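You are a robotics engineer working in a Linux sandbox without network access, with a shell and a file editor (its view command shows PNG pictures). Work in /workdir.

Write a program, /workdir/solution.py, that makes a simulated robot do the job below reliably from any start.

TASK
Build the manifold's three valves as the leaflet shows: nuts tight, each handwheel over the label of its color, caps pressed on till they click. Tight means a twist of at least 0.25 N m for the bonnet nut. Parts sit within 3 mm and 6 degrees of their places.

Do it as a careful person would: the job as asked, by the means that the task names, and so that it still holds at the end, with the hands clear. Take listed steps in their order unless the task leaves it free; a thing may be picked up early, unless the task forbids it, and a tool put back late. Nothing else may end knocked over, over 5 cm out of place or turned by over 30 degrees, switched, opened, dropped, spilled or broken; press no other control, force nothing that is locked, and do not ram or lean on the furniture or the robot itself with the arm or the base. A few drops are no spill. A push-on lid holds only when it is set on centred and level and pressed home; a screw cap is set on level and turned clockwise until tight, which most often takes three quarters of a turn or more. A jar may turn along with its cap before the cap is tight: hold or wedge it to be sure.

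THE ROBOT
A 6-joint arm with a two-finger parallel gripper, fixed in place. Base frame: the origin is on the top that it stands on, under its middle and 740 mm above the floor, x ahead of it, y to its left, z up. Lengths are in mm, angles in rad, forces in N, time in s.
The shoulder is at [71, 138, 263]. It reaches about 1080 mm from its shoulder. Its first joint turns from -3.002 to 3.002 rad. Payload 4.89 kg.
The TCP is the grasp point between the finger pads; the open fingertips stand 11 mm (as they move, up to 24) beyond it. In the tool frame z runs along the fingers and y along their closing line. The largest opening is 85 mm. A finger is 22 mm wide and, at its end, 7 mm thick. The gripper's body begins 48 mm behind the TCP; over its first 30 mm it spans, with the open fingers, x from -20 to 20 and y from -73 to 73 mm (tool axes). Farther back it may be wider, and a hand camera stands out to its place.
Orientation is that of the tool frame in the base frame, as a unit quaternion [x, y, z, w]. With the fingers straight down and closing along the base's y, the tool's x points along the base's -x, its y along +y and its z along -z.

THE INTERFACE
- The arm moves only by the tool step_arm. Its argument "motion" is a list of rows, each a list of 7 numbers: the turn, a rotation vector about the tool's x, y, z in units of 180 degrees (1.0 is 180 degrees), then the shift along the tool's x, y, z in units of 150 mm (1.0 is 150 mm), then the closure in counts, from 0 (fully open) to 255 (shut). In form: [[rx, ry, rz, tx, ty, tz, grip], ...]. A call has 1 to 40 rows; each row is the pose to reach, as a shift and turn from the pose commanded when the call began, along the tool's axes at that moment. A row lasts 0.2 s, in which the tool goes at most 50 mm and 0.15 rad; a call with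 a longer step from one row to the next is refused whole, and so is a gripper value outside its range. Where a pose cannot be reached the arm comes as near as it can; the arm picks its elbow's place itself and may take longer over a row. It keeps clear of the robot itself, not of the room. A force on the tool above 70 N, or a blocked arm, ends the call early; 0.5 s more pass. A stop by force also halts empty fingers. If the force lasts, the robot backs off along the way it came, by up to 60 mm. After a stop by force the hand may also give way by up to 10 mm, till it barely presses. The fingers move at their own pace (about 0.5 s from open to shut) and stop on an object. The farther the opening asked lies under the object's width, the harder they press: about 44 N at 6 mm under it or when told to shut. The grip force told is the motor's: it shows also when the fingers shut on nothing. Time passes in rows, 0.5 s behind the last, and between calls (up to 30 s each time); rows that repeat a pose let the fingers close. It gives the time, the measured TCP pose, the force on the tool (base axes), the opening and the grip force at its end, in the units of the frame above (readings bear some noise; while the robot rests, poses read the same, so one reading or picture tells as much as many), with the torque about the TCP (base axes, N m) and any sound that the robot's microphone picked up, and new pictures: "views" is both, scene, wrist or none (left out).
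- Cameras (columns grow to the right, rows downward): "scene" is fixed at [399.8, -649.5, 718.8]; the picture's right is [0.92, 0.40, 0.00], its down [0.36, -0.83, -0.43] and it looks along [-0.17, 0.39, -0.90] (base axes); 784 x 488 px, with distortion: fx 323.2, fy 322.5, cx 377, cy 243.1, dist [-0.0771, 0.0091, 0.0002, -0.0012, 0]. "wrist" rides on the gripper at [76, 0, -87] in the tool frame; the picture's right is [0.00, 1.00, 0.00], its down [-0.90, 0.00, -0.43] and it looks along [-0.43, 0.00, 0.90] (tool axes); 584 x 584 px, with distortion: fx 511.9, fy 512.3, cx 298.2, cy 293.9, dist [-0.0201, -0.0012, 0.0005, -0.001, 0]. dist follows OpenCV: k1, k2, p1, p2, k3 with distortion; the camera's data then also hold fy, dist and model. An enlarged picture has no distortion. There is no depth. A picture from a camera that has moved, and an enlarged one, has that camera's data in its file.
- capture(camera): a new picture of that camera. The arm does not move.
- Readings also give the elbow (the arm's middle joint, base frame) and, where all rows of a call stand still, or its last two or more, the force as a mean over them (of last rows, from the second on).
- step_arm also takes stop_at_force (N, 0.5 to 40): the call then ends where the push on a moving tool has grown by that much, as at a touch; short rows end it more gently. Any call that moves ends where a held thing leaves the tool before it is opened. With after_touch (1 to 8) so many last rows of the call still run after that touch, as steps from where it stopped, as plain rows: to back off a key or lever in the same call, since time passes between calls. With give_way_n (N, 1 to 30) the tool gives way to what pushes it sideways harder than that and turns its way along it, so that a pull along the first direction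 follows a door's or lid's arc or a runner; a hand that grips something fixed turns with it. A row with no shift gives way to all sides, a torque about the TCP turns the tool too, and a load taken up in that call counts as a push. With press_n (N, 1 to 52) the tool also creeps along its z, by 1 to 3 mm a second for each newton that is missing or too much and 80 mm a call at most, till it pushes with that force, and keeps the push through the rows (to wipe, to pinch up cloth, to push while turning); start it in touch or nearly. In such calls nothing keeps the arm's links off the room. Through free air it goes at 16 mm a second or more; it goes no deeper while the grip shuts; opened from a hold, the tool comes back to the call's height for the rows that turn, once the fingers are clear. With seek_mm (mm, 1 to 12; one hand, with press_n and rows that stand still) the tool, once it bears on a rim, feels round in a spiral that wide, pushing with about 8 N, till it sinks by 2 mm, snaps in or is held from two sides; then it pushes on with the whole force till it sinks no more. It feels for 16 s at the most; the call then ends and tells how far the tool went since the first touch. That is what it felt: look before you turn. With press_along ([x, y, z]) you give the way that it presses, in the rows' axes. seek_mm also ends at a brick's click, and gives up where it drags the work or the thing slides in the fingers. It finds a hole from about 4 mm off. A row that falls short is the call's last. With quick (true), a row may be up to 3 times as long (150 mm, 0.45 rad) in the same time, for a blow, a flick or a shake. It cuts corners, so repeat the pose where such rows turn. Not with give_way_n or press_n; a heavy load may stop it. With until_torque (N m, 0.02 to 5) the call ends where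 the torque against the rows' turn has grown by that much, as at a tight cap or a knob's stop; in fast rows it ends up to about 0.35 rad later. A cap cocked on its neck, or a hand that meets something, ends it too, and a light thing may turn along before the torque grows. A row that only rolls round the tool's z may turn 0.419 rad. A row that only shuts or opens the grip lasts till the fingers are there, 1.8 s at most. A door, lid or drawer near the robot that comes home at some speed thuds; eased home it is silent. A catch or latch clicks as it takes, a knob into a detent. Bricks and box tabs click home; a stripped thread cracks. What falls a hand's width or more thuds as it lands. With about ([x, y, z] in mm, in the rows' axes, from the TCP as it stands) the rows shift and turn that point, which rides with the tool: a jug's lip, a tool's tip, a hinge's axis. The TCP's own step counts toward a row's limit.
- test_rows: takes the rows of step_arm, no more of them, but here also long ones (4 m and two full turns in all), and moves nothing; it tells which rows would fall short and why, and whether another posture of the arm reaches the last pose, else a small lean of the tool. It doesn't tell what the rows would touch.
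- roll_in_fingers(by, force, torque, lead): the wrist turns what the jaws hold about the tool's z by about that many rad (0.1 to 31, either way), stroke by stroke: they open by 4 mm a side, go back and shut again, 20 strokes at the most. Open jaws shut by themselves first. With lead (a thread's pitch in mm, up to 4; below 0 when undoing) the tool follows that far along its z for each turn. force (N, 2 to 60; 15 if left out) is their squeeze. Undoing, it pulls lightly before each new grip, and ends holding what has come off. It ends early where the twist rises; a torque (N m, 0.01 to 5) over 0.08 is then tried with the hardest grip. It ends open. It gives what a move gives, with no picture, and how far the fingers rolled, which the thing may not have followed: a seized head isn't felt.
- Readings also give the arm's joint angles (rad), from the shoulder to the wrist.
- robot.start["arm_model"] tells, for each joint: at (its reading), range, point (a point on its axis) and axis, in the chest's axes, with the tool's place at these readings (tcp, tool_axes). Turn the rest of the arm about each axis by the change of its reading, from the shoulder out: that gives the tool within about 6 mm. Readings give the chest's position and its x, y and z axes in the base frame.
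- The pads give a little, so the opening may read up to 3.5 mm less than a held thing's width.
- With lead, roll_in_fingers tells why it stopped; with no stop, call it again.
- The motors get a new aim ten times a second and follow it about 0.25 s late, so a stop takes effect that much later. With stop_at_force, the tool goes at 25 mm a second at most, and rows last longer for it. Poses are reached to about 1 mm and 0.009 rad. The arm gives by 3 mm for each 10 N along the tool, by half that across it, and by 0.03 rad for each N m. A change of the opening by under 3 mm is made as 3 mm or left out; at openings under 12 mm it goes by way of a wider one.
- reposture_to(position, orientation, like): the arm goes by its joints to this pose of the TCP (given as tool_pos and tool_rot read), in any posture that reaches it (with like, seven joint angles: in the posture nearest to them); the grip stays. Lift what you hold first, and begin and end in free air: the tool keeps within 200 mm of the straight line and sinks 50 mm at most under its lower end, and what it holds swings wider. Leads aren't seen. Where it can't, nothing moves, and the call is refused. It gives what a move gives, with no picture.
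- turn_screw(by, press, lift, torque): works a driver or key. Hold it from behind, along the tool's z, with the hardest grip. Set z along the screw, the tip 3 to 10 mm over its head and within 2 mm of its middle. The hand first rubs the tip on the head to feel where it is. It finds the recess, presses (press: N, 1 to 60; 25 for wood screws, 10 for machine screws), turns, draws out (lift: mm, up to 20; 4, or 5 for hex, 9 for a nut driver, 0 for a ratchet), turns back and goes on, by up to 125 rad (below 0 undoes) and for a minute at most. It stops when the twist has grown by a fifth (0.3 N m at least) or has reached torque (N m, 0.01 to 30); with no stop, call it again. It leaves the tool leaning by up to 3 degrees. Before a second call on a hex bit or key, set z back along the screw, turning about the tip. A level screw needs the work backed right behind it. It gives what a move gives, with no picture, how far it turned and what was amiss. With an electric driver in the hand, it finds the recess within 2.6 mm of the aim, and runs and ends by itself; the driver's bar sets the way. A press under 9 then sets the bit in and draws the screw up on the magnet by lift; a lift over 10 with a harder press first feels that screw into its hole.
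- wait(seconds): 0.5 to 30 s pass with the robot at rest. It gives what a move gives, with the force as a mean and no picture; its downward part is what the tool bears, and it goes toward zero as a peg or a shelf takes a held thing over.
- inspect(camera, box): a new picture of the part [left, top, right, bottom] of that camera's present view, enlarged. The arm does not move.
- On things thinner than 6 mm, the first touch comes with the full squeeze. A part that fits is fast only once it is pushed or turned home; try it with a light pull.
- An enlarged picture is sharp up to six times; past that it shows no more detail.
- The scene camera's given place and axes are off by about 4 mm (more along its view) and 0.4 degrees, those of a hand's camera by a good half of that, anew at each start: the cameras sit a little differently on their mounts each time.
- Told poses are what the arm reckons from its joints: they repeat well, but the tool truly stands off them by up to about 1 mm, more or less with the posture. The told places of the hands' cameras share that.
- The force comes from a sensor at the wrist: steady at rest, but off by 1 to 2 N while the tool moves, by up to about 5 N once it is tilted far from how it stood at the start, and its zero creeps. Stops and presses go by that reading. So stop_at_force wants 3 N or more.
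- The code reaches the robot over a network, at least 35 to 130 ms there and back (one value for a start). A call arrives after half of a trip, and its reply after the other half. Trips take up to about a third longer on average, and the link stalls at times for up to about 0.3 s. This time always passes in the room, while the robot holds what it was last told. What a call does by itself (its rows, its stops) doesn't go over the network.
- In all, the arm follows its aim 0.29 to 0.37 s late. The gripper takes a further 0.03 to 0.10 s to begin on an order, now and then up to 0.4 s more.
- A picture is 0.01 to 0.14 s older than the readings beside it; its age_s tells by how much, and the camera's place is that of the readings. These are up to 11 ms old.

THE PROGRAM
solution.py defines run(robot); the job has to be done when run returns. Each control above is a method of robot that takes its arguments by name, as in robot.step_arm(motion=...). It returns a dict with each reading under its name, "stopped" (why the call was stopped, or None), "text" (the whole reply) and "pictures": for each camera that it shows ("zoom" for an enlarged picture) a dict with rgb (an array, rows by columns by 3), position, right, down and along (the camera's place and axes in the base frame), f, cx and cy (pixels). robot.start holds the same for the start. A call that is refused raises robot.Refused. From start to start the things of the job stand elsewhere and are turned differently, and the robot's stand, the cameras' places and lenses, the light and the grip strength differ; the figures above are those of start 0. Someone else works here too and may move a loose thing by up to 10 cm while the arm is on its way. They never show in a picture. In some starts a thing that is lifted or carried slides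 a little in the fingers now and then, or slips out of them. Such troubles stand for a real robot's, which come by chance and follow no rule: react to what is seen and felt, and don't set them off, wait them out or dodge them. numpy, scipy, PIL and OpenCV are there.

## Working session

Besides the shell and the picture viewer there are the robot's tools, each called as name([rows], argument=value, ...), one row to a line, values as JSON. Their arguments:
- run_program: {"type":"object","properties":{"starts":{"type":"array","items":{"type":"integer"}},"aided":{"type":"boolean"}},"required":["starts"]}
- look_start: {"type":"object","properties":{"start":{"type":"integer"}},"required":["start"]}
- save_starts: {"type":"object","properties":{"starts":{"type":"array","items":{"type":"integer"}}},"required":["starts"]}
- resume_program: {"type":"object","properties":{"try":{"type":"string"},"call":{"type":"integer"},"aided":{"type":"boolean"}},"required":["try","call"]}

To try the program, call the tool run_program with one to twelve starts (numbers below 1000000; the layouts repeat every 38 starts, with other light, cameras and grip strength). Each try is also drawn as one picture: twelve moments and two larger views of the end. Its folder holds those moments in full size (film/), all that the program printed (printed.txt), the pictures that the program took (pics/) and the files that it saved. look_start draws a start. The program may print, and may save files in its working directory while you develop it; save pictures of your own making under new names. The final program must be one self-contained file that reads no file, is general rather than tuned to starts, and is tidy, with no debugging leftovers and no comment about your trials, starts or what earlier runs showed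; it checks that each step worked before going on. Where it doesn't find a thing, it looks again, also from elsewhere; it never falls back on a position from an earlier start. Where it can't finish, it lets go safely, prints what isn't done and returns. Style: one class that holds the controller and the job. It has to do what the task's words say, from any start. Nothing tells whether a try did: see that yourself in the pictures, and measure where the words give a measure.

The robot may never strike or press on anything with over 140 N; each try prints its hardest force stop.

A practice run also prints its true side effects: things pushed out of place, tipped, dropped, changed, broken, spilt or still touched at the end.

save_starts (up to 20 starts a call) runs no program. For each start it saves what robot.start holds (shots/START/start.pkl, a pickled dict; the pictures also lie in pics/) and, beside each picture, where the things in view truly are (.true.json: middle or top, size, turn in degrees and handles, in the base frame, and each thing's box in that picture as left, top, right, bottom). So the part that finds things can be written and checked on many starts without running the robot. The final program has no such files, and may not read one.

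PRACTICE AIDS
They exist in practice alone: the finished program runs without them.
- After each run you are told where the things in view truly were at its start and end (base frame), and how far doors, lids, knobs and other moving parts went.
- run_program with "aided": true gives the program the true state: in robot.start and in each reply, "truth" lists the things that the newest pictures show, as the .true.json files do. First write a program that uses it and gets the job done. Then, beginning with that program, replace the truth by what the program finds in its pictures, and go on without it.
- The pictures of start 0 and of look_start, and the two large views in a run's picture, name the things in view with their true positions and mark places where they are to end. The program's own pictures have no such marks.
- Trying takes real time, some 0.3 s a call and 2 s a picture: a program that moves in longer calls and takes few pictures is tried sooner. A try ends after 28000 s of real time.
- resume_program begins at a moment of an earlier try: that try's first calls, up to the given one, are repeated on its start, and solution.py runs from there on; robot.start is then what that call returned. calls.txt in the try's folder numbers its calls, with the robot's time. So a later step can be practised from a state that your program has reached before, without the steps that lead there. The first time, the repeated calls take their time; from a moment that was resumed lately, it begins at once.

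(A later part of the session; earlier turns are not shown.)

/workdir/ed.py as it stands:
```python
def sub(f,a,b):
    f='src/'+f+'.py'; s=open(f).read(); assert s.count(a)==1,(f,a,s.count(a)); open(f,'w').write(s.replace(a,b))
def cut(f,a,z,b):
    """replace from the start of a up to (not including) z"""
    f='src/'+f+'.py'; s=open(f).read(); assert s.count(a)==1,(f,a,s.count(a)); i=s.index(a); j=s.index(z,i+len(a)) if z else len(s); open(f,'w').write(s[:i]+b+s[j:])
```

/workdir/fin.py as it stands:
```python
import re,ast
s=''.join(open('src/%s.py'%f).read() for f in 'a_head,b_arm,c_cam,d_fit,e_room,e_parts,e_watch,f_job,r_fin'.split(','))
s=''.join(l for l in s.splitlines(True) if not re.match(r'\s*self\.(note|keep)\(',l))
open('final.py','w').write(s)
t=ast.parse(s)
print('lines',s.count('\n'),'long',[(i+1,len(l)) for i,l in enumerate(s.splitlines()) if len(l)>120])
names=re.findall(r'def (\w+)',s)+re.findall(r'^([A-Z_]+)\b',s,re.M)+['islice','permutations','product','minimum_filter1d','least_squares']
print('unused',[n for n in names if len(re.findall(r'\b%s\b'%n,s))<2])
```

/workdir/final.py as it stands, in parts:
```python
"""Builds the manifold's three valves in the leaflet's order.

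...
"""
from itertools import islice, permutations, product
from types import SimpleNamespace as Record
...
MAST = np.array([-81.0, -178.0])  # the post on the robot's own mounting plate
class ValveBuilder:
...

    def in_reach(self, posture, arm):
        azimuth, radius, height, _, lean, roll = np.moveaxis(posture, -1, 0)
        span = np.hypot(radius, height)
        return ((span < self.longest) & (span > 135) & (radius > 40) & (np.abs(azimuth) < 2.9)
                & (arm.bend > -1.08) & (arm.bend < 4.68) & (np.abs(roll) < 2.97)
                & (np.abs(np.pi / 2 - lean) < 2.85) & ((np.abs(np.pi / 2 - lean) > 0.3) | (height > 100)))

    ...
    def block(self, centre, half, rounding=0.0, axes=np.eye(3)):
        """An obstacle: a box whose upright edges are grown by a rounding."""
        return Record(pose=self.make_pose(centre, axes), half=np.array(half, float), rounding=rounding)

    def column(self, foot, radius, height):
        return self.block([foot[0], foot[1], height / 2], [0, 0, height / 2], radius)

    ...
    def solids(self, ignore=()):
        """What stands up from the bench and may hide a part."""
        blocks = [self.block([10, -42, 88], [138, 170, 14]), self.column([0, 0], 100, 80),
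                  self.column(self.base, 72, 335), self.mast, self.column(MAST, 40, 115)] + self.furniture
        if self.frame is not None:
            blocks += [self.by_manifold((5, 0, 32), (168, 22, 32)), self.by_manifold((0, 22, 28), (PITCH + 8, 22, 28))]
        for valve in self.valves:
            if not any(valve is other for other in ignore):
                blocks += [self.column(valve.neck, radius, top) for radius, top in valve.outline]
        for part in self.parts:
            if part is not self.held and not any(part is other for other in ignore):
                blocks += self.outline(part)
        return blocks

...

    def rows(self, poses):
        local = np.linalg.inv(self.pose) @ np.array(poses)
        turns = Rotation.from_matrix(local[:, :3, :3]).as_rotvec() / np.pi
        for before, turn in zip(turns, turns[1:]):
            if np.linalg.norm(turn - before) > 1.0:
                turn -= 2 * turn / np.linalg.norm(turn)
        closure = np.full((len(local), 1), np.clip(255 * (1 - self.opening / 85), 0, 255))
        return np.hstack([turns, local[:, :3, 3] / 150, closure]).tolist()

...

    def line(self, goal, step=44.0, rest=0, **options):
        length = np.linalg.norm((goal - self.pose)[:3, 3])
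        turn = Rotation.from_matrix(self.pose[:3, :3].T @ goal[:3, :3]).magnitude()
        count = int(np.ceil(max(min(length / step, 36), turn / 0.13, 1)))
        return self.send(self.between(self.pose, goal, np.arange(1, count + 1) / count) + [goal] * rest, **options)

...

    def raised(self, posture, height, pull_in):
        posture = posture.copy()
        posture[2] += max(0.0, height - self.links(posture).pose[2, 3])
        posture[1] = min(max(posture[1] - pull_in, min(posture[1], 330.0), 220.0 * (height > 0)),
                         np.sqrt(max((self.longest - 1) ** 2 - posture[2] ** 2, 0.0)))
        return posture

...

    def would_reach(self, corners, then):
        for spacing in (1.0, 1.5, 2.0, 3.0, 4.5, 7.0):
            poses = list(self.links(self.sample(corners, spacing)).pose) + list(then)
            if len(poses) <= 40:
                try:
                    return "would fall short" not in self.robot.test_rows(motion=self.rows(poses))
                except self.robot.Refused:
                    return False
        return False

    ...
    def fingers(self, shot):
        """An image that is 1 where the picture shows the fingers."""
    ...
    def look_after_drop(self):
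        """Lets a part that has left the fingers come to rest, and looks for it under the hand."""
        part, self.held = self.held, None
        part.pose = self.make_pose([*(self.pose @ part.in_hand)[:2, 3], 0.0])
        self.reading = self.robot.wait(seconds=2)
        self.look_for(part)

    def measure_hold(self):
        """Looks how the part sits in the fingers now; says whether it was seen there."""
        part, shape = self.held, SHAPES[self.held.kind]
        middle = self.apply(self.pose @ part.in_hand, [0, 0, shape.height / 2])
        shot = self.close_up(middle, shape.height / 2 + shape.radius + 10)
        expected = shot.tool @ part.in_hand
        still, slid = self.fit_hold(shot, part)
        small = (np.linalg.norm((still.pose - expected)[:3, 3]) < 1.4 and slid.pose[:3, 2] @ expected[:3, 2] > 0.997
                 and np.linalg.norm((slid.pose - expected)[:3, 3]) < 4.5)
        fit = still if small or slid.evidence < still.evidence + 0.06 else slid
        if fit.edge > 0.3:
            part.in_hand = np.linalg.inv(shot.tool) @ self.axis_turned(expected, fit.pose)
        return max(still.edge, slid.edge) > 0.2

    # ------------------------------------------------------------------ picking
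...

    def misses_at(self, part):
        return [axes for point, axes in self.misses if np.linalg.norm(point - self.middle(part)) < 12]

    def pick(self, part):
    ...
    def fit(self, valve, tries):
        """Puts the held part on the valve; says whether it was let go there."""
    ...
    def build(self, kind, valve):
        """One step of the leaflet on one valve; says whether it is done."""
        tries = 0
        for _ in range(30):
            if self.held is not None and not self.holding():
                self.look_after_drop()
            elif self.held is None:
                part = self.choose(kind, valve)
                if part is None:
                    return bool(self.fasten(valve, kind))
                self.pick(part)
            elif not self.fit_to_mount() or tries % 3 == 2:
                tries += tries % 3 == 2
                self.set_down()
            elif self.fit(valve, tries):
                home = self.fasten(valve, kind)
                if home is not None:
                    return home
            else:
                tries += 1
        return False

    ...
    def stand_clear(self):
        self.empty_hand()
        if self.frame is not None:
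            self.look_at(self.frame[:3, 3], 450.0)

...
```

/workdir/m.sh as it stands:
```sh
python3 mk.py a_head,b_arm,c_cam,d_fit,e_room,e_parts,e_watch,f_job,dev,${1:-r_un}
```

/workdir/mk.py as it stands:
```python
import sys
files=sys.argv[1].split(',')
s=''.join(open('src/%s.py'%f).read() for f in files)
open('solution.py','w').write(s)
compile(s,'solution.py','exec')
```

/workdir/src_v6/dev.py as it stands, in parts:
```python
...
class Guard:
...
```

```bash
cd /workdir && ls runs/039_start55 && sed -n '1,3p;256,260p;345,347p' runs/039_start55/calls.txt | cut -c1-260; python3 - <<'EOF'
from ed import *
sub('f_job','for _ in range(30):','for _ in range(60):')
EOF
python3 fin.py; sed -n '/# -* picking/,$p' final.py | sed -n '/def pick/,/def rake/p;/def build/,$p'
```

```text
calls.txt
film
film.png
keep.pkl
log.txt
pics
printed.txt
solution.py
1 0.3 s test_rows
2 4.8 s step_arm
3 5.2 s test_rows
256 559.0 s step_arm
257 559.1 s test_rows
258 561.4 s step_arm
259 564.0 s wait
260 564.5 s test_rows
345 813.6 s step_arm
346 816.2 s wait
347 816.7 s test_rows
lines 1707 long []
unused ['__init__']
    def pick(self, part):
        """Takes the part up if it lies as planned for; else its record is brought up to date for another go."""
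        planned, middle, misses = part.pose, self.middle(part), len(self.misses_at(part))
        plan = self.hover_over(part) if misses < 4 else None
        if plan is None:
            self.misses += [(middle, np.zeros((3, 3)))] * 2
            if misses:
                self.rake(part)
            self.look_for(part)
            return
        if not self.pinpoint(part):
            self.misses.append((middle, plan[0][:3, :3]))
            self.look_for(part)
            return
        grasp, station = part.pose @ np.linalg.inv(planned) @ np.array(plan)
        way = self.between(grasp, station, (0, 0.3, 0.6, 0.85))
        if (np.linalg.norm((grasp - plan[0])[:3, 3]) > 8 or planned[:3, 2] @ part.pose[:3, 2] < 0.98
                or self.clearance(self.posture(np.array(way)), self.opening, [part]).min() < -1):
            self.misses.append((middle, np.zeros((3, 3))))
            return
        self.line(way[-1], rest=1)
        if self.line(grasp, step=5, stop_at_force=6):
            opening = self.opening
            self.jaws(0, rest=1)
            if abs(self.reading["width"] - SHAPES[part.kind].width) < 6:
                self.held = part
                part.in_hand = np.linalg.inv(self.pose) @ part.pose
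                part.in_hand[1, 3] -= self.apply(part.in_hand, [0, 0, np.mean(SHAPES[part.kind].band)])[1]
            else:
                self.jaws(opening)
        if self.held is None:
            self.misses.append((middle, grasp[:3, :3]))
        self.withdraw(station)

    def rake(self, part):
    def build(self, kind, valve):
        """One step of the leaflet on one valve; says whether it is done."""
        tries = 0
        for _ in range(60):
            if self.held is not None and not self.holding():
                self.look_after_drop()
            elif self.held is None:
                part = self.choose(kind, valve)
                if part is None:
                    return bool(self.fasten(valve, kind))
                self.pick(part)
            elif not self.fit_to_mount() or tries % 3 == 2:
                tries += tries % 3 == 2
                self.set_down()
            elif self.fit(valve, tries):
                home = self.fasten(valve, kind)
                if home is not None:
                    return home
            else:
                tries += 1
        return False

    def prepare(self):
        """Finds the manifold, what stands round it, and the loose parts."""
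        self.find_manifold()
        shots = []
        for points in (LOOKS, MORE_LOOKS):
            shots += self.look_round(points)
            if self.map_room(shots):
                self.measure_necks()
                if self.map_room(shots):
                    self.survey(LOOKS)
                    return
        raise RuntimeError("the leaflet was not found, so the room behind the manifold is unknown")

    def assemble(self):
        """The leaflet's steps in their order. A valve on which a step fails gets no later parts."""
        self.prepare()
        for step, (kind, shape) in enumerate(SHAPES.items()):
            for valve in self.valves:
                if len(valve.done) == step:
                    if self.build(kind, valve):
                        valve.done.append(kind)
                    valve.outline.append((shape.radius, shape.seat + shape.height))
                    self.empty_hand()

    def empty_hand(self):
        """Sets down what is still held: on a free spot, or else on whatever is straight below."""
        for _ in range(3):
            if self.holding():
                self.set_down()
        if self.holding():
            above = self.pose
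            self.nudge(-above[2, 3] * UP, step=5, stop_at_force=4)
            self.let_go()
            self.withdraw(above)
        self.held = None

    def stand_clear(self):
        self.empty_hand()
        if self.frame is not None:
            self.look_at(self.frame[:3, 3], 450.0)

    def report(self):
        if not self.valves:
            print("Not done: all three valves")
        for valve in self.valves:
            if len(valve.done) < len(SHAPES):
                print(f"Not done on the {valve.colour} valve:", ", ".join(list(SHAPES)[len(valve.done):]))

    def run(self):
        for stage in (self.assemble, self.stand_clear):
            try:
                stage()
            except Exception as trouble:
                print("Stopped:", repr(trouble))
        self.report()


def run(robot):
    ValveBuilder(robot).run()
```

```bash
cd /workdir && python3 - <<'EOF'
from ed import *
cut('a_head','"""Builds the manifold','from itertools','''"""Builds the manifold's three valves in the leaflet's order: cartridges, nuts, covers, handwheels, caps.

The hand's camera finds the manifold, what stands round it and the loose parts. Each part is measured in a close
picture, gripped, looked at again in the fingers, set on its valve, made fast, and checked by touch. A part that has
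moved, slid or fallen is looked for afresh and, if need be, stood upright first.

Lengths are in mm, angles in rad, forces in N. A pose is a 4 x 4 matrix in the base frame.
"""
''')
sub('b_arm','''        blocks = [self.block([10, -42, 88], [138, 170, 14]), self.column([0, 0], 100, 80),
                  self.column(self.base, 72, 335), self.mast, self.column(MAST, 40, 115)] + self.furniture
''','''        plate, stand = self.block([10, -42, 88], [138, 170, 14]), self.column([0, 0], 100, 80)
        blocks = [plate, stand, self.column(self.base, 72, 335), self.mast, self.column(MAST, 40, 115)] + self.furniture
''')
sub('b_arm','''    def in_reach(self, posture, arm):
''','''    def in_reach(self, posture, arm):
        """Whether the postures lie within the joints' ranges and away from where the wrist locks."""
''')
sub('b_arm','''    def rows(self, poses):
''','''    def rows(self, poses):
        """The rows of step_arm for these poses, with the present opening."""
''')
sub('b_arm','''    def line(self, goal, step=44.0, rest=0, **options):
''','''    def line(self, goal, step=44.0, rest=0, **options):
        """Moves straight to the pose in steps of that length, and rests there for so many rows."""
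''')
sub('b_arm','''    def would_reach(self, corners, then):
''','''    def would_reach(self, corners, then):
        """Asks the robot whether it can follow the way and then reach the further poses."""
''')
sub('b_arm','''    def raised(self, posture, height, pull_in):
''','''    def raised(self, posture, height, pull_in):
        """The posture with the tool at least that high and the wrist drawn in by up to that much."""
''')
sub('e_watch','''        part, self.held = self.held, None
''','''        part, self.held = self.held, None
        print(f"A {part.kind} fell out of the fingers.")
''')
sub('e_watch','''        if fit.edge > 0.3:
''','''        if fit.edge > 0.3:
            if fit is slid:
                print(f"A {part.kind} slid in the fingers.")
''')
sub('f_job','''    def misses_at(self, part):
''','''    def misses_at(self, part):
        """The tool's axes in the failed attempts on the part where it lies now."""
''')
sub('f_job','''    def stand_clear(self):
''','''    def stand_clear(self):
        """Ends with the hand empty and high over the work."""
''')
EOF
python3 fin.py && cp final.py solution.py && grep -n "note(\|keep(\|open(\|pickle" solution.py; head -12 solution.py; python3 -c "import solution"; rm -rf src_v7; cp -r src src_v7
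```

```text
lines 1721 long []
unused ['__init__']
"""Builds the manifold's three valves in the leaflet's order: cartridges, nuts, covers, handwheels, caps.

The hand's camera finds the manifold, what stands round it and the loose parts. Each part is measured in a close
picture, gripped, looked at again in the fingers, set on its valve, made fast, and checked by touch. A part that has
moved, slid or fallen is looked for afresh and, if need be, stood upright first.

Lengths are in mm, angles in rad, forces in N. A pose is a 4 x 4 matrix in the base frame.
"""
from itertools import islice, permutations, product
from types import SimpleNamespace as Record

import cv2
```

run_program(starts=[28,29,30,31,32,33,34,35,36,37])

```text
start 28: the program ran to its end; ended at 1330 s after 608 calls; force stops 0; side effects: none; picture: runs/040_start28/film.png
truly, at the start (base frame, mm): valve cartridge middle [271.0, -891.0, 32.0], turned 87.0 degrees; chrome cover middle [264.0, -501.0, 11.0], turned -98.0 degrees; blue handwheel middle [17.0, -380.0, 8.0], turned 85.0 degrees; valve cartridge middle [307.0, -571.0, 32.0], turned -126.0 degrees; chrome cover middle [94.0, -300.0, 11.0], turned -48.0 degrees; red handwheel middle [-228.0, -505.0, 8.0], turned -42.0 degrees; valve cartridge middle [411.0, -485.0, 32.0], turned -168.0 degrees; chrome cover middle [-57.0, -469.0, 11.0], turned 19.0 degrees; green handwheel middle [28.0, -608.0, 8.0], turned 165.0 degrees; bonnet nut middle [375.0, -664.0, 8.0], turned -55.0 degrees; stem cap middle [422.0, -718.0, 8.0], turned 6.0 degrees; bonnet nut middle [95.0, -686.0, 8.0], turned 63.0 degrees; stem cap middle [448.0, -683.0, 8.0], turned -4.0 degrees; bonnet nut middle [365.0, -844.0, 8.0], turned 31.0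 degrees; stem cap middle [140.0, -420.0, 8.0], turned 37.0 degrees
truly, at the end (base frame, mm): valve cartridge middle [92.0, -516.0, 98.0], turned -167.0 degrees; chrome cover middle [226.0, -650.0, 85.0], turned -106.0 degrees; blue handwheel middle [227.0, -651.0, 114.0], turned 61.0 degrees; chrome cover middle [92.0, -516.0, 85.0], turned -46.0 degrees; red handwheel middle [159.0, -583.0, 114.0], turned -125.0 degrees; chrome cover middle [159.0, -583.0, 85.0], turned 19.0 degrees; green handwheel middle [92.0, -516.0, 114.0], turned 120.0 degrees; stem cap middle [226.0, -651.0, 130.0], turned 6.0 degrees; stem cap middle [92.0, -515.0, 131.0], turned -33.0 degrees; stem cap middle [159.0, -583.0, 130.0], turned 38.0 degrees; leaflet middle [-34.0, -767.0, 133.0], turned 137.0 degrees; cartridge holder middle [283.0, -764.0, 9.0], turned 135.0 degrees
A cartridge fell out of the fingers.
A cartridge fell out of the fingers.
A wheel fell out of the fingers.

start 29: the program ran to its end; ended at 1065 s after 447 calls; force stops 0; side effects: none; picture: runs/040_start29/film.png
truly, at the start (base frame, mm): valve cartridge middle [364.0, -134.0, 32.0], turned 174.0 degrees; chrome cover middle [410.0, -370.0, 11.0], turned 166.0 degrees; blue handwheel middle [390.0, -54.0, 8.0], turned -27.0 degrees; valve cartridge middle [688.0, -484.0, 32.0], turned 23.0 degrees; chrome cover middle [309.0, -373.0, 11.0], turned 139.0 degrees; red handwheel middle [131.0, -363.0, 8.0], turned 62.0 degrees; valve cartridge middle [639.0, -433.0, 10.0], turned -5.0 degrees; chrome cover middle [236.0, -100.0, 11.0], turned 35.0 degrees; green handwheel middle [229.0, -253.0, 8.0], turned -33.0 degrees; bonnet nut middle [655.0, -57.0, 8.0], turned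 159.0 degrees; stem cap middle [460.0, -117.0, 8.0], turned 57.0 degrees; bonnet nut middle [554.0, -144.0, 8.0], turned 175.0 degrees; stem cap middle [693.0, -216.0, 8.0], turned -107.0 degrees; bonnet nut middle [512.0, -376.0, 8.0], turned -116.0 degrees; stem cap middle [223.0, -171.0, 8.0], turned 19.0 degrees; cartridge holder middle [633.0, -291.0, 9.0], turned -178.0 degrees
truly, at the end (base frame, mm): chrome cover middle [520.0, -250.0, 85.0], turned 176.0 degrees; blue handwheel middle [520.0, -250.0, 114.0], turned -39.0 degrees; valve cartridge middle [425.0, -250.0, 98.0], turned 22.0 degrees; chrome cover middle [426.0, -250.0, 85.0], turned 159.0 degrees; red handwheel middle [425.0, -250.0, 114.0], turned 110.0 degrees; valve cartridge middle [664.0, -431.0, 10.0], turned 116.0 degrees; chrome cover middle [236.0, -100.0, 11.0], turned 35.0 degrees; green handwheel middle [229.0, -253.0, 8.0], turned -33.0 degrees; bonnet nut middle [655.0, -57.0, 8.0], turned 159.0 degrees; stem cap middle [520.0, -250.0, 130.0], turned 47.0 degrees; stem cap middle [693.0, -216.0, 8.0], turned -107.0 degrees; stem cap middle [425.0, -250.0, 130.0], turned -143.0 degrees; leaflet middle [416.0, -519.0, 133.0], turned 180.0 degrees; cartridge holder middle [633.0, -291.0, 9.0], turned -178.0 degrees
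Not done on the green valve: cartridge, nut, cover, wheel, cap

start 30: the program ran to its end; ended at 1106 s after 471 calls; force stops 0; side effects: none; picture: runs/040_start30/film.png
truly, at the start (base frame, mm): valve cartridge middle [83.0, -613.0, 32.0], turned 51.0 degrees; chrome cover middle [7.0, -520.0, 11.0], turned -15.0 degrees; blue handwheel middle [-4.0, -391.0, 8.0], turned 111.0 degrees; valve cartridge middle [272.0, -884.0, 32.0], turned 41.0 degrees; chrome cover middle [214.0, -415.0, 11.0], turned -127.0 degrees; red handwheel middle [-177.0, -450.0, 8.0], turned 178.0 degrees; valve cartridge middle [218.0, -709.0, 32.0], turned -61.0 degrees; chrome cover middle [-156.0, -582.0, 11.0], turned 30.0 degrees; green handwheel middle [28.0, -296.0, 8.0], turned -36.0 degrees; bonnet nut middle [516.0, -593.0, 8.0], turned 114.0 degrees; stem cap middle [288.0, -480.0, 8.0], turned -10.0 degrees; bonnet nut middle [352.0, -454.0, 8.0], turned -137.0 degrees; stem cap middle [287.0, -401.0, 8.0], turned -76.0 degrees; bonnet nut middle [427.0, -785.0, 8.0], turned 40.0 degrees; stem cap middle [464.0, -551.0, 8.0], turned 102.0 degrees
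truly, at the end (base frame, mm): blue handwheel middle [262.0, -615.0, 114.0], turned 82.0 degrees; valve cartridge middle [127.0, -480.0, 98.0], turned 12.0 degrees; chrome cover middle [262.0, -616.0, 85.0], turned -117.0 degrees; red handwheel middle [195.0, -548.0, 114.0], turned 139.0 degrees; chrome cover middle [127.0, -481.0, 85.0], turned 63.0 degrees; green handwheel middle [127.0, -481.0, 114.0], turned -60.0 degrees; stem cap middle [262.0, -615.0, 130.0], turned -30.0 degrees; stem cap middle [195.0, -548.0, 130.0], turned -96.0 degrees; stem cap middle [127.0, -480.0, 130.0], turned 72.0 degrees; leaflet middle [28.0, -764.0, 133.0], turned 135.0 degrees; cartridge holder middle [318.0, -728.0, 9.0], turned 135.0 degrees

start 31: the program ran to its end; ended at 1340 s after 589 calls; force stops 0; side effects: none; picture: runs/040_start31/film.png
truly, at the start (base frame, mm): valve cartridge middle [367.0, -607.0, 32.0], turned 68.0 degrees; chrome cover middle [277.0, -449.0, 11.0], turned 122.0 degrees; blue handwheel middle [-29.0, -364.0, 8.0], turned -71.0 degrees; valve cartridge middle [466.0, -720.0, 32.0], turned 27.0 degrees; chrome cover middle [-170.0, -529.0, 11.0], turned -161.0 degrees; red handwheel middle [92.0, -588.0, 8.0], turned -67.0 degrees; valve cartridge middle [155.0, -630.0, 32.0], turned 63.0 degrees; chrome cover middle [-17.0, -493.0, 11.0], turned 47.0 degrees; green handwheel middle [-223.0, -402.0, 8.0], turned -115.0 degrees; bonnet nut middle [440.0, -557.0, 8.0], turned -97.0 degrees; stem cap middle [199.0, -730.0, 8.0], turned 173.0 degrees; bonnet nut middle [340.0, -387.0, 8.0], turned 71.0 degrees; stem cap middle [221.0, -291.0, 8.0], turned -176.0 degrees; bonnet nut middle [406.0, -814.0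, 8.0], turned 72.0 degrees; stem cap middle [15.0, -422.0, 8.0], turned -66.0 degrees
truly, at the end (base frame, mm): chrome cover middle [262.0, -615.0, 85.0], turned 111.0 degrees; blue handwheel middle [262.0, -615.0, 114.0], turned -60.0 degrees; chrome cover middle [127.0, -481.0, 85.0], turned -158.0 degrees; red handwheel middle [195.0, -548.0, 114.0], turned -171.0 degrees; valve cartridge middle [127.0, -481.0, 98.0], turned -137.0 degrees; chrome cover middle [194.0, -548.0, 85.0], turned 108.0 degrees; green handwheel middle [127.0, -481.0, 114.0], turned -121.0 degrees; stem cap middle [262.0, -615.0, 130.0], turned 173.0 degrees; stem cap middle [127.0, -481.0, 130.0], turned 135.0 degrees; stem cap middle [195.0, -548.0, 130.0], turned -66.0 degrees; leaflet middle [5.0, -738.0, 133.0], turned 135.0 degrees; cartridge holder middle [318.0, -728.0, 9.0], turned 135.0 degrees
A cartridge fell out of the fingers.

start 32: the program ran to its end; ended at 1137 s after 475 calls; force stops 0; side effects: none; picture: runs/040_start32/film.png
truly, at the start (base frame, mm): valve cartridge middle [186.0, -506.0, 32.0], turned 71.0 degrees; chrome cover middle [241.0, -467.0, 11.0], turned -70.0 degrees; blue handwheel middle [136.0, -416.0, 8.0], turned -147.0 degrees; valve cartridge middle [227.0, -872.0, 32.0], turned 80.0 degrees; chrome cover middle [-10.0, -250.0, 11.0], turned 157.0 degrees; red handwheel middle [-165.0, -413.0, 8.0], turned -98.0 degrees; valve cartridge middle [366.0, -629.0, 32.0], turned 100.0 degrees; chrome cover middle [-4.0, -383.0, 11.0], turned 156.0 degrees; green handwheel middle [-95.0, -478.0, 8.0], turned 115.0 degrees; bonnet nut middle [449.0, -780.0, 8.0], turned -148.0 degrees; stem cap middle [79.0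, -682.0, 8.0], turned 43.0 degrees; bonnet nut middle [423.0, -595.0, 8.0], turned -62.0 degrees; stem cap middle [375.0, -485.0, 8.0], turned 22.0 degrees; bonnet nut middle [341.0, -718.0, 8.0], turned 130.0 degrees; stem cap middle [123.0, -344.0, 8.0], turned 132.0 degrees; leaflet middle [-66.0, -738.0, 133.0], turned 135.0 degrees
truly, at the end (base frame, mm): chrome cover middle [192.0, -615.0, 85.0], turned -79.0 degrees; blue handwheel middle [191.0, -615.0, 114.0], turned -140.0 degrees; valve cartridge middle [57.0, -480.0, 98.0], turned 61.0 degrees; chrome cover middle [56.0, -480.0, 85.0], turned 127.0 degrees; red handwheel middle [124.0, -548.0, 114.0], turned -140.0 degrees; chrome cover middle [124.0, -548.0, 85.0], turned 46.0 degrees; green handwheel middle [57.0, -481.0, 114.0], turned 91.0 degrees; stem cap middle [191.0, -615.0, 130.0], turned 42.0 degrees; stem cap middle [57.0, -480.0, 130.0], turned -17.0 degrees; stem cap middle [124.0, -548.0, 130.0], turned 132.0 degrees; leaflet middle [-66.0, -738.0, 133.0], turned 135.0 degrees; cartridge holder middle [248.0, -728.0, 9.0], turned 135.0 degrees

start 33: the program ran to its end; ended at 1157 s after 513 calls; force stops 0; side effects: none; picture: runs/040_start33/film.png
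truly, at the start (base frame, mm): valve cartridge middle [525.0, -171.0, 32.0], turned -100.0 degrees; chrome cover middle [296.0, -115.0, 11.0], turned -45.0 degrees; blue handwheel middle [117.0, -546.0, 8.0], turned -91.0 degrees; valve cartridge middle [456.0, -140.0, 32.0], turned 154.0 degrees; chrome cover middle [382.0, -189.0, 11.0], turned -82.0 degrees; red handwheel middle [131.0, -374.0, 8.0], turned -170.0 degrees; valve cartridge middle [593.0, -207.0, 32.0], turned 155.0 degrees; chrome cover middle [205.0, -382.0, 11.0], turned 6.0 degrees; green handwheel middle [151.0, -270.0, 8.0], turned -155.0 degrees; bonnet nut middle [557.0, -411.0, 8.0], turned 69.0 degrees; stem cap middle [286.0, -187.0, 8.0], turned -134.0 degrees; bonnet nut middle [446.0, -395.0, 8.0], turned 14.0 degrees; stem cap middle [375.0, -390.0, 8.0], turned -175.0 degrees; bonnet nut middle [675.0, -107.0, 8.0], turned -102.0 degrees; stem cap middle [266.0, -405.0, 8.0], turned -69.0 degrees; leaflet middle [413.0, -551.0, 133.0], turned -180.0 degrees
truly, at the end (base frame, mm): chrome cover middle [330.0, -300.0, 85.0], turned -175.0 degrees; blue handwheel middle [520.0, -300.0, 114.0], turned -31.0 degrees; valve cartridge middle [330.0, -300.0, 98.0], turned 123.0 degrees; chrome cover middle [519.0, -300.0, 85.0], turned -82.0 degrees; red handwheel middle [425.0, -300.0, 114.0], turned -121.0 degrees; chrome cover middle [425.0, -300.0, 85.0], turned 86.0 degrees; green handwheel middle [330.0, -300.0, 114.0], turned -118.0 degrees; stem cap middle [425.0, -300.0, 130.0], turned -134.0 degrees; stem cap middle [520.0, -300.0, 130.0], turned 65.0 degrees; stem cap middle [330.0, -300.0, 130.0], turned -58.0 degrees; leaflet middle [413.0, -551.0, 133.0], turned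 -180.0 degrees; cartridge holder middle [640.0, -340.0, 9.0], turned 180.0 degrees
A cover fell out of the fingers.
A cover fell out of the fingers.

start 34: the program ran to its end; ended at 1044 s after 425 calls; force stops 0; side effects: none; picture: runs/040_start34/film.png
truly, at the start (base frame, mm): valve cartridge middle [591.0, -102.0, 32.0], turned 59.0 degrees; chrome cover middle [252.0, -273.0, 11.0], turned 114.0 degrees; blue handwheel middle [442.0, -30.0, 8.0], turned -128.0 degrees; valve cartridge middle [599.0, -173.0, 32.0], turned -172.0 degrees; chrome cover middle [255.0, -401.0, 11.0], turned 166.0 degrees; red handwheel middle [206.0, -524.0, 8.0], turned -143.0 degrees; valve cartridge middle [667.0, -212.0, 32.0], turned -74.0 degrees; chrome cover middle [460.0, -428.0, 11.0], turned -165.0 degrees; green handwheel middle [339.0, -422.0, 8.0], turned 98.0 degrees; bonnet nut middle [763.0, -465.0, 8.0], turned -173.0 degrees; stem cap middle [458.0, -153.0, 8.0], turned 125.0 degrees; bonnet nut middle [591.0, -422.0, 8.0], turned 147.0 degrees; stem cap middle [370.0, -182.0, 8.0], turned 68.0 degrees; bonnet nut middle [815.0, -270.0, 8.0], turned 138.0 degrees; stem cap middle [527.0, -420.0, 8.0], turned -49.0 degrees; cartridge holder middle [690.0, -340.0, 9.0], turned 180.0 degrees
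truly, at the end (base frame, mm): valve cartridge middle [380.0, -300.0, 98.0], turned 18.0 degrees; chrome cover middle [570.0, -300.0, 85.0], turned 145.0 degrees; blue handwheel middle [570.0, -300.0, 114.0], turned -150.0 degrees; chrome cover middle [475.0, -300.0, 85.0], turned -164.0 degrees; red handwheel middle [475.0, -300.0, 114.0], turned -120.0 degrees; chrome cover middle [380.0, -300.0, 85.0], turned -163.0 degrees; green handwheel middle [380.0, -300.0, 114.0], turned 110.0 degrees; stem cap middle [475.0, -300.0, 130.0], turned 115.0 degrees; stem cap middle [380.0, -300.0, 130.0], turned 58.0 degrees; stem cap middle [570.0, -300.0, 130.0], turned -49.0 degrees; leaflet middle [488.0, -570.0, 133.0], turned -180.0 degrees; cartridge holder middle [690.0, -340.0, 9.0], turned 180.0 degrees

start 35: the program ran to its end; ended at 1024 s after 435 calls; force stops 0; side effects: none; picture: runs/040_start35/film.png
truly, at the start (base frame, mm): valve cartridge middle [409.0, -410.0, 32.0], turned -67.0 degrees; chrome cover middle [264.0, -254.0, 11.0], turned 1.0 degrees; blue handwheel middle [345.0, -166.0, 8.0], turned 119.0 degrees; valve cartridge middle [558.0, -153.0, 32.0], turned 154.0 degrees; chrome cover middle [339.0, -389.0, 11.0], turned -133.0 degrees; red handwheel middle [208.0, -405.0, 8.0], turned -35.0 degrees; valve cartridge middle [864.0, -336.0, 32.0], turned 118.0 degrees; chrome cover middle [152.0, -594.0, 11.0], turned 134.0 degrees; green handwheel middle [181.0, -285.0, 8.0], turned -152.0 degrees; bonnet nut middle [783.0, -427.0, 8.0], turned -125.0 degrees; stem cap middle [461.0, -420.0, 8.0], turned 1.0 degrees; bonnet nut middle [691.0, -157.0, 8.0], turned 138.0 degrees; stem cap middle [470.0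, -144.0, 8.0], turned -104.0 degrees; bonnet nut middle [832.0, -256.0, 8.0], turned 122.0 degrees; stem cap middle [244.0, -334.0, 8.0], turned -175.0 degrees
truly, at the end (base frame, mm): chrome cover middle [475.0, -300.0, 85.0], turned 1.0 degrees; blue handwheel middle [570.0, -300.0, 114.0], turned 130.0 degrees; chrome cover middle [570.0, -300.0, 85.0], turned 145.0 degrees; red handwheel middle [475.0, -300.0, 114.0], turned -1.0 degrees; valve cartridge middle [380.0, -300.0, 98.0], turned 88.0 degrees; chrome cover middle [380.0, -300.0, 85.0], turned 165.0 degrees; green handwheel middle [380.0, -300.0, 114.0], turned -119.0 degrees; stem cap middle [570.0, -300.0, 130.0], turned 1.0 degrees; stem cap middle [475.0, -300.0, 130.0], turned -123.0 degrees; stem cap middle [380.0, -300.0, 130.0], turned -145.0 degrees; leaflet middle [479.0, -558.0, 133.0], turned -179.0 degrees; cartridge holder middle [690.0, -340.0, 9.0], turned 180.0 degrees

start 36: the program ran to its end; ended at 1117 s after 476 calls; force stops 0; side effects: none; picture: runs/040_start36/film.png
truly, at the start (base frame, mm): valve cartridge middle [329.0, -478.0, 32.0], turned 30.0 degrees; chrome cover middle [77.0, -297.0, 11.0], turned 171.0 degrees; blue handwheel middle [3.0, -487.0, 8.0], turned 120.0 degrees; valve cartridge middle [312.0, -897.0, 32.0], turned 108.0 degrees; chrome cover middle [87.0, -674.0, 11.0], turned 14.0 degrees; red handwheel middle [-93.0, -529.0, 8.0], turned -175.0 degrees; valve cartridge middle [289.0, -568.0, 32.0], turned 56.0 degrees; chrome cover middle [-191.0, -603.0, 11.0], turned 78.0 degrees; green handwheel middle [238.0, -401.0, 8.0], turned -96.0 degrees; bonnet nut middle [413.0, -649.0, 8.0], turned -42.0 degrees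; stem cap middle [402.0, -800.0, 8.0], turned 125.0 degrees; bonnet nut middle [183.0, -770.0, 8.0], turned 62.0 degrees; stem cap middle [3.0, -620.0, 8.0], turned -126.0 degrees; bonnet nut middle [496.0, -695.0, 8.0], turned -143.0 degrees; stem cap middle [385.0, -608.0, 8.0], turned -27.0 degrees
truly, at the end (base frame, mm): chrome cover middle [194.0, -619.0, 85.0], turned 171.0 degrees; blue handwheel middle [262.0, -686.0, 114.0], turned 120.0 degrees; valve cartridge middle [128.0, -551.0, 98.0], turned 98.0 degrees; chrome cover middle [262.0, -685.0, 85.0], turned 25.0 degrees; red handwheel middle [195.0, -618.0, 114.0], turned 179.0 degrees; chrome cover middle [127.0, -552.0, 85.0], turned 167.0 degrees; green handwheel middle [128.0, -551.0, 114.0], turned -110.0 degrees; stem cap middle [128.0, -551.0, 130.0], turned 107.0 degrees; stem cap middle [195.0, -618.0, 130.0], turned -96.0 degrees; stem cap middle [262.0, -686.0, 130.0], turned -36.0 degrees; leaflet middle [5.0, -809.0, 133.0], turned 135.0 degrees; cartridge holder middle [319.0, -799.0, 9.0], turned 135.0 degrees

start 37: the program ran to its end; ended at 1063 s after 450 calls; force stops 0; side effects: none; picture: runs/040_start37/film.png
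truly, at the start (base frame, mm): valve cartridge middle [442.0, -658.0, 32.0], turned 167.0 degrees; chrome cover middle [281.0, -308.0, 11.0], turned 162.0 degrees; blue handwheel middle [24.0, -282.0, 8.0], turned 84.0 degrees; valve cartridge middle [395.0, -621.0, 32.0], turned 111.0 degrees; chrome cover middle [201.0, -704.0, 11.0], turned -72.0 degrees; red handwheel middle [-82.0, -428.0, 8.0], turned -84.0 degrees; valve cartridge middle [353.0, -814.0, 32.0], turned -160.0 degrees; chrome cover middle [34.0, -403.0, 11.0], turned -110.0 degrees; green handwheel middle [228.0, -411.0, 8.0], turned -43.0 degrees; bonnet nut middle [435.0, -489.0, 8.0], turned -145.0 degrees; stem cap middle [441.0, -569.0, 8.0], turned -114.0 degrees; bonnet nut middle [354.0, -906.0, 8.0], turned -9.0 degrees; stem cap middle [340.0, -361.0, 8.0], turned 134.0 degrees; bonnet nut middle [110.0, -617.0, 8.0], turned -94.0 degrees; stem cap middle [134.0, -362.0, 8.0], turned 9.0 degrees; leaflet middle [4.0, -738.0, 133.0], turned 135.0 degrees
truly, at the end (base frame, mm): chrome cover middle [127.0, -481.0, 85.0], turned 131.0 degrees; blue handwheel middle [262.0, -616.0, 114.0], turned 71.0 degrees; chrome cover middle [261.0, -615.0, 85.0], turned -3.0 degrees; red handwheel middle [195.0, -548.0, 114.0], turned -121.0 degrees; valve cartridge middle [127.0, -480.0, 98.0], turned 180.0 degrees; chrome cover middle [194.0, -548.0, 85.0], turned -110.0 degrees; green handwheel middle [127.0, -481.0, 114.0], turned -60.0 degrees; stem cap middle [262.0, -616.0, 130.0], turned -134.0 degrees; stem cap middle [127.0, -480.0, 130.0], turned 103.0 degrees; stem cap middle [195.0, -548.0, 130.0], turned 19.0 degrees; leaflet middle [4.0, -738.0, 133.0], turned 135.0 degrees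; cartridge holder middle [318.0, -728.0, 9.0], turned 135.0 degrees
```

View /workdir/runs/040_start29/film.png

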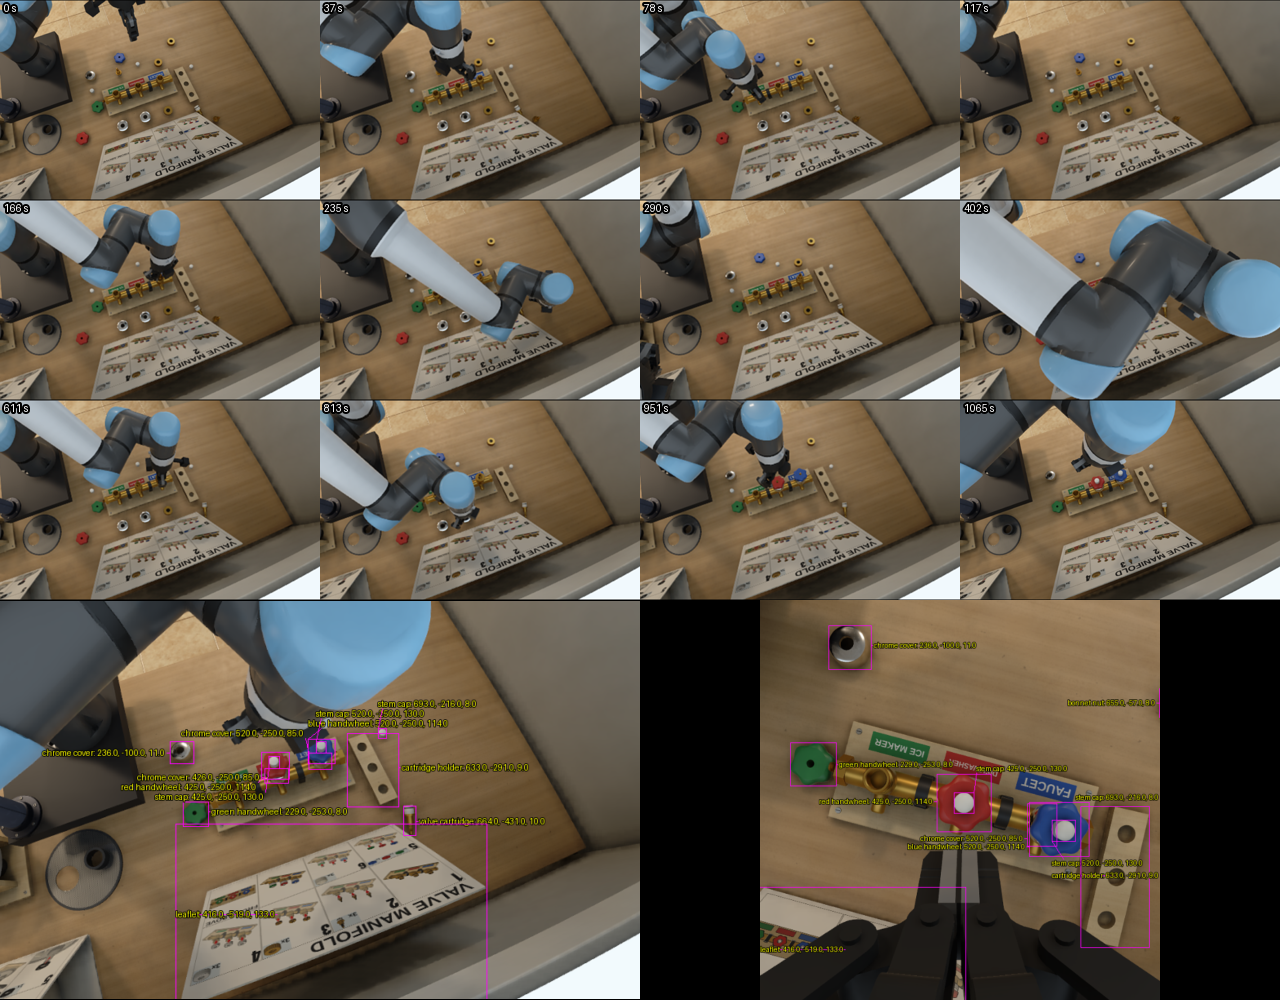

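```bash
cd /workdir && cp solution.py final_v1.py && sed -n '115,260p' runs/040_start29/calls.txt | awk '{printf "%s:%s:%s ", $1,int($2),substr($4,1,4)}'; ls runs/040_start29/pics | grep png | sed -n '50,110p' | tr '\n' ' '
```

```text
115:176:test 116:179:step 117:179:insp 118:181:step 119:184:step 120:186:step 121:189:step 122:189:test 123:193:step 124:193:insp 125:195:step 126:196:step 127:198:step 128:201:step 129:204:step 130:205:step 131:206:step 132:209:step 133:211:step 134:212:step 135:214:step 136:216:step 137:218:test 138:221:step 139:226:step 140:227:step 141:233:step 142:235:step 143:235:test 144:238:step 145:238:test 146:243:step 147:244:step 148:245:test 149:247:step 150:248:insp 151:250:test 152:253:step 153:254:insp 154:258:test 155:260:step 156:265:step 157:266:step 158:272:step 159:274:step 160:274:test 161:277:step 162:277:test 163:282:step 164:283:step 165:284:test 166:287:step 167:287:insp 168:289:test 169:293:step 170:293:insp 171:297:test 172:300:step 173:304:step 174:305:step 175:311:step 176:313:step 177:313:test 178:316:step 179:316:test 180:321:step 181:321:test 182:324:step 183:324:insp 184:326:test 185:329:step 186:330:insp 187:333:test 188:336:step 189:341:step 190:342:step 191:348:step 192:350:step 193:350:test 194:353:step 195:353:insp 196:355:test 197:360:step 198:360:test 199:363:step 200:363:insp 201:365:test 202:369:step 203:369:insp 204:373:test 205:377:step 206:382:step 207:383:step 208:388:step 209:390:step 210:391:test 211:394:step 212:395:insp 213:397:insp 214:400:test 215:402:step 216:402:insp 217:406:test 218:407:step 219:408:insp 220:411:test 221:415:step 222:416:test 223:419:step 224:419:insp 225:421:test 226:424:step 227:425:test 228:427:step 229:428:test 230:431:step 231:431:test 232:434:step 233:435:test 234:439:step 235:440:step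 236:441:test 237:444:step 238:444:test 239:449:step 240:449:insp 241:452:test 242:454:step 243:454:insp 244:457:insp 245:459:insp 246:463:test 247:467:step 248:469:step 249:470:insp 250:473:test 251:478:step 252:478:test 253:482:step 254:482:test 255:486:step 256:491:step 257:496:step 258:497:step 259:499:step 260:501:step 108_zoom.png 110_wrist.png 112_zoom.png 114_wrist.png 116_zoom.png 124_zoom.png 141_wrist.png 142_zoom.png 150_zoom.png 174_wrist.png 177_wrist.png 179_wrist.png 181_zoom.png 183_wrist.png 184_zoom.png 194_wrist.png 197_wrist.png 199_wrist.png 200_zoom.png 203_wrist.png 204_zoom.png 213_wrist.png 215_wrist.png 217_wrist.png 219_zoom.png 221_wrist.png 222_zoom.png 231_wrist.png 232_zoom.png 234_wrist.png 237_wrist.png 238_zoom.png 240_wrist.png 241_zoom.png 250_wrist.png 251_zoom.png 252_zoom.png 254_wrist.png 256_zoom.png 258_wrist.png 259_zoom.png 261_wrist.png 263_wrist.png 264_zoom.png 266_wrist.png 269_wrist.png 271_wrist.png 273_wrist.png 276_wrist.png 278_wrist.png 280_wrist.png 282_zoom.png 284_wrist.png 285_zoom.png 286_zoom.png 287_zoom.png 290_wrist.png 291_zoom.png 294_wrist.png 296_wrist.png 298_wrist.png 
```

```bash
cd /workdir && cat > src/r_x.py <<'EOF'

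class Dev(ValveBuilder):
    def note(s,*a): s.robot.note(*a)
    def keep(s,*a): pass
    def rake(s,part):
        with open('state.pkl','ab') as o: _pickle.dump((s.robot._i,{k:v for k,v in vars(s).items() if k!='robot'},[p is part for p in s.parts].index(True)),o)
        s.n=getattr(s,'n',0)+1
        if s.n>2: raise SystemExit
        super().rake(part)
def run(robot):
    try: Dev(Guard(robot,1300,9000)).run()
    except SystemExit: pass
EOF
sh m.sh r_x; cat t22.py | head -30
```

```text
from t15 import *
import time
b=setup(17); p=min(b.parts,key=lambda p:np.linalg.norm(p.pose[:2,3]-(-193,-497)))
b.parts=[q for q in b.parts if q is p or q.kind in('wheel','cap')]
def tr(po,then=(),**k):
    print(why(b,po,0,p),np.degrees(np.arccos(-then[0][2,2])).round(),len(list(islice(b.routes(b.posture(b.pose),po),1)))); return False
b.travel=tr; b.note=lambda *a: print(*[np.round(x,2) if not isinstance(x,str) else x for x in a]); t=time.time(); b.rake(p); print(time.time()-t)
```

run_program(starts=[29])

```text
start 29: the program ran to its end; ended at 287 s after 169 calls; force stops 0; side effects: none; picture: runs/041_start29/film.png
truly, at the start (base frame, mm): valve cartridge middle [364.0, -134.0, 32.0], turned 174.0 degrees; chrome cover middle [410.0, -370.0, 11.0], turned 166.0 degrees; blue handwheel middle [390.0, -54.0, 8.0], turned -27.0 degrees; valve cartridge middle [688.0, -484.0, 32.0], turned 23.0 degrees; chrome cover middle [309.0, -373.0, 11.0], turned 139.0 degrees; red handwheel middle [131.0, -363.0, 8.0], turned 62.0 degrees; valve cartridge middle [639.0, -433.0, 10.0], turned -5.0 degrees; chrome cover middle [236.0, -100.0, 11.0], turned 35.0 degrees; green handwheel middle [229.0, -253.0, 8.0], turned -33.0 degrees; bonnet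 nut middle [655.0, -57.0, 8.0], turned 159.0 degrees; stem cap middle [460.0, -117.0, 8.0], turned 57.0 degrees; bonnet nut middle [554.0, -144.0, 8.0], turned 175.0 degrees; stem cap middle [693.0, -216.0, 8.0], turned -107.0 degrees; bonnet nut middle [512.0, -376.0, 8.0], turned -116.0 degrees; stem cap middle [223.0, -171.0, 8.0], turned 19.0 degrees; cartridge holder middle [633.0, -291.0, 9.0], turned -178.0 degrees
truly, at the end (base frame, mm): valve cartridge middle [520.0, -250.0, 98.0], turned -176.0 degrees; chrome cover middle [410.0, -370.0, 11.0], turned 166.0 degrees; blue handwheel middle [390.0, -54.0, 8.0], turned -27.0 degrees; valve cartridge middle [425.0, -250.0, 98.0], turned 19.0 degrees; chrome cover middle [309.0, -373.0, 11.0], turned 139.0 degrees; red handwheel middle [131.0, -363.0, 8.0], turned 62.0 degrees; valve cartridge middle [639.0, -433.0, 10.0], turned -5.0 degrees; chrome cover middle [236.0, -100.0, 11.0], turned 35.0 degrees; green handwheel middle [229.0, -253.0, 8.0], turned -33.0 degrees; bonnet nut middle [655.0, -57.0, 8.0], turned 159.0 degrees; stem cap middle [460.0, -117.0, 8.0], turned 57.0 degrees; bonnet nut middle [554.0, -144.0, 8.0], turned 175.0 degrees; stem cap middle [693.0, -216.0, 8.0], turned -107.0 degrees; bonnet nut middle [512.0, -376.0, 8.0], turned -116.0 degrees; stem cap middle [223.0, -171.0, 8.0], turned 19.0 degrees; leaflet middle [416.0, -520.0, 133.0], turned 180.0 degrees
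A cartridge slid in the fingers.
```

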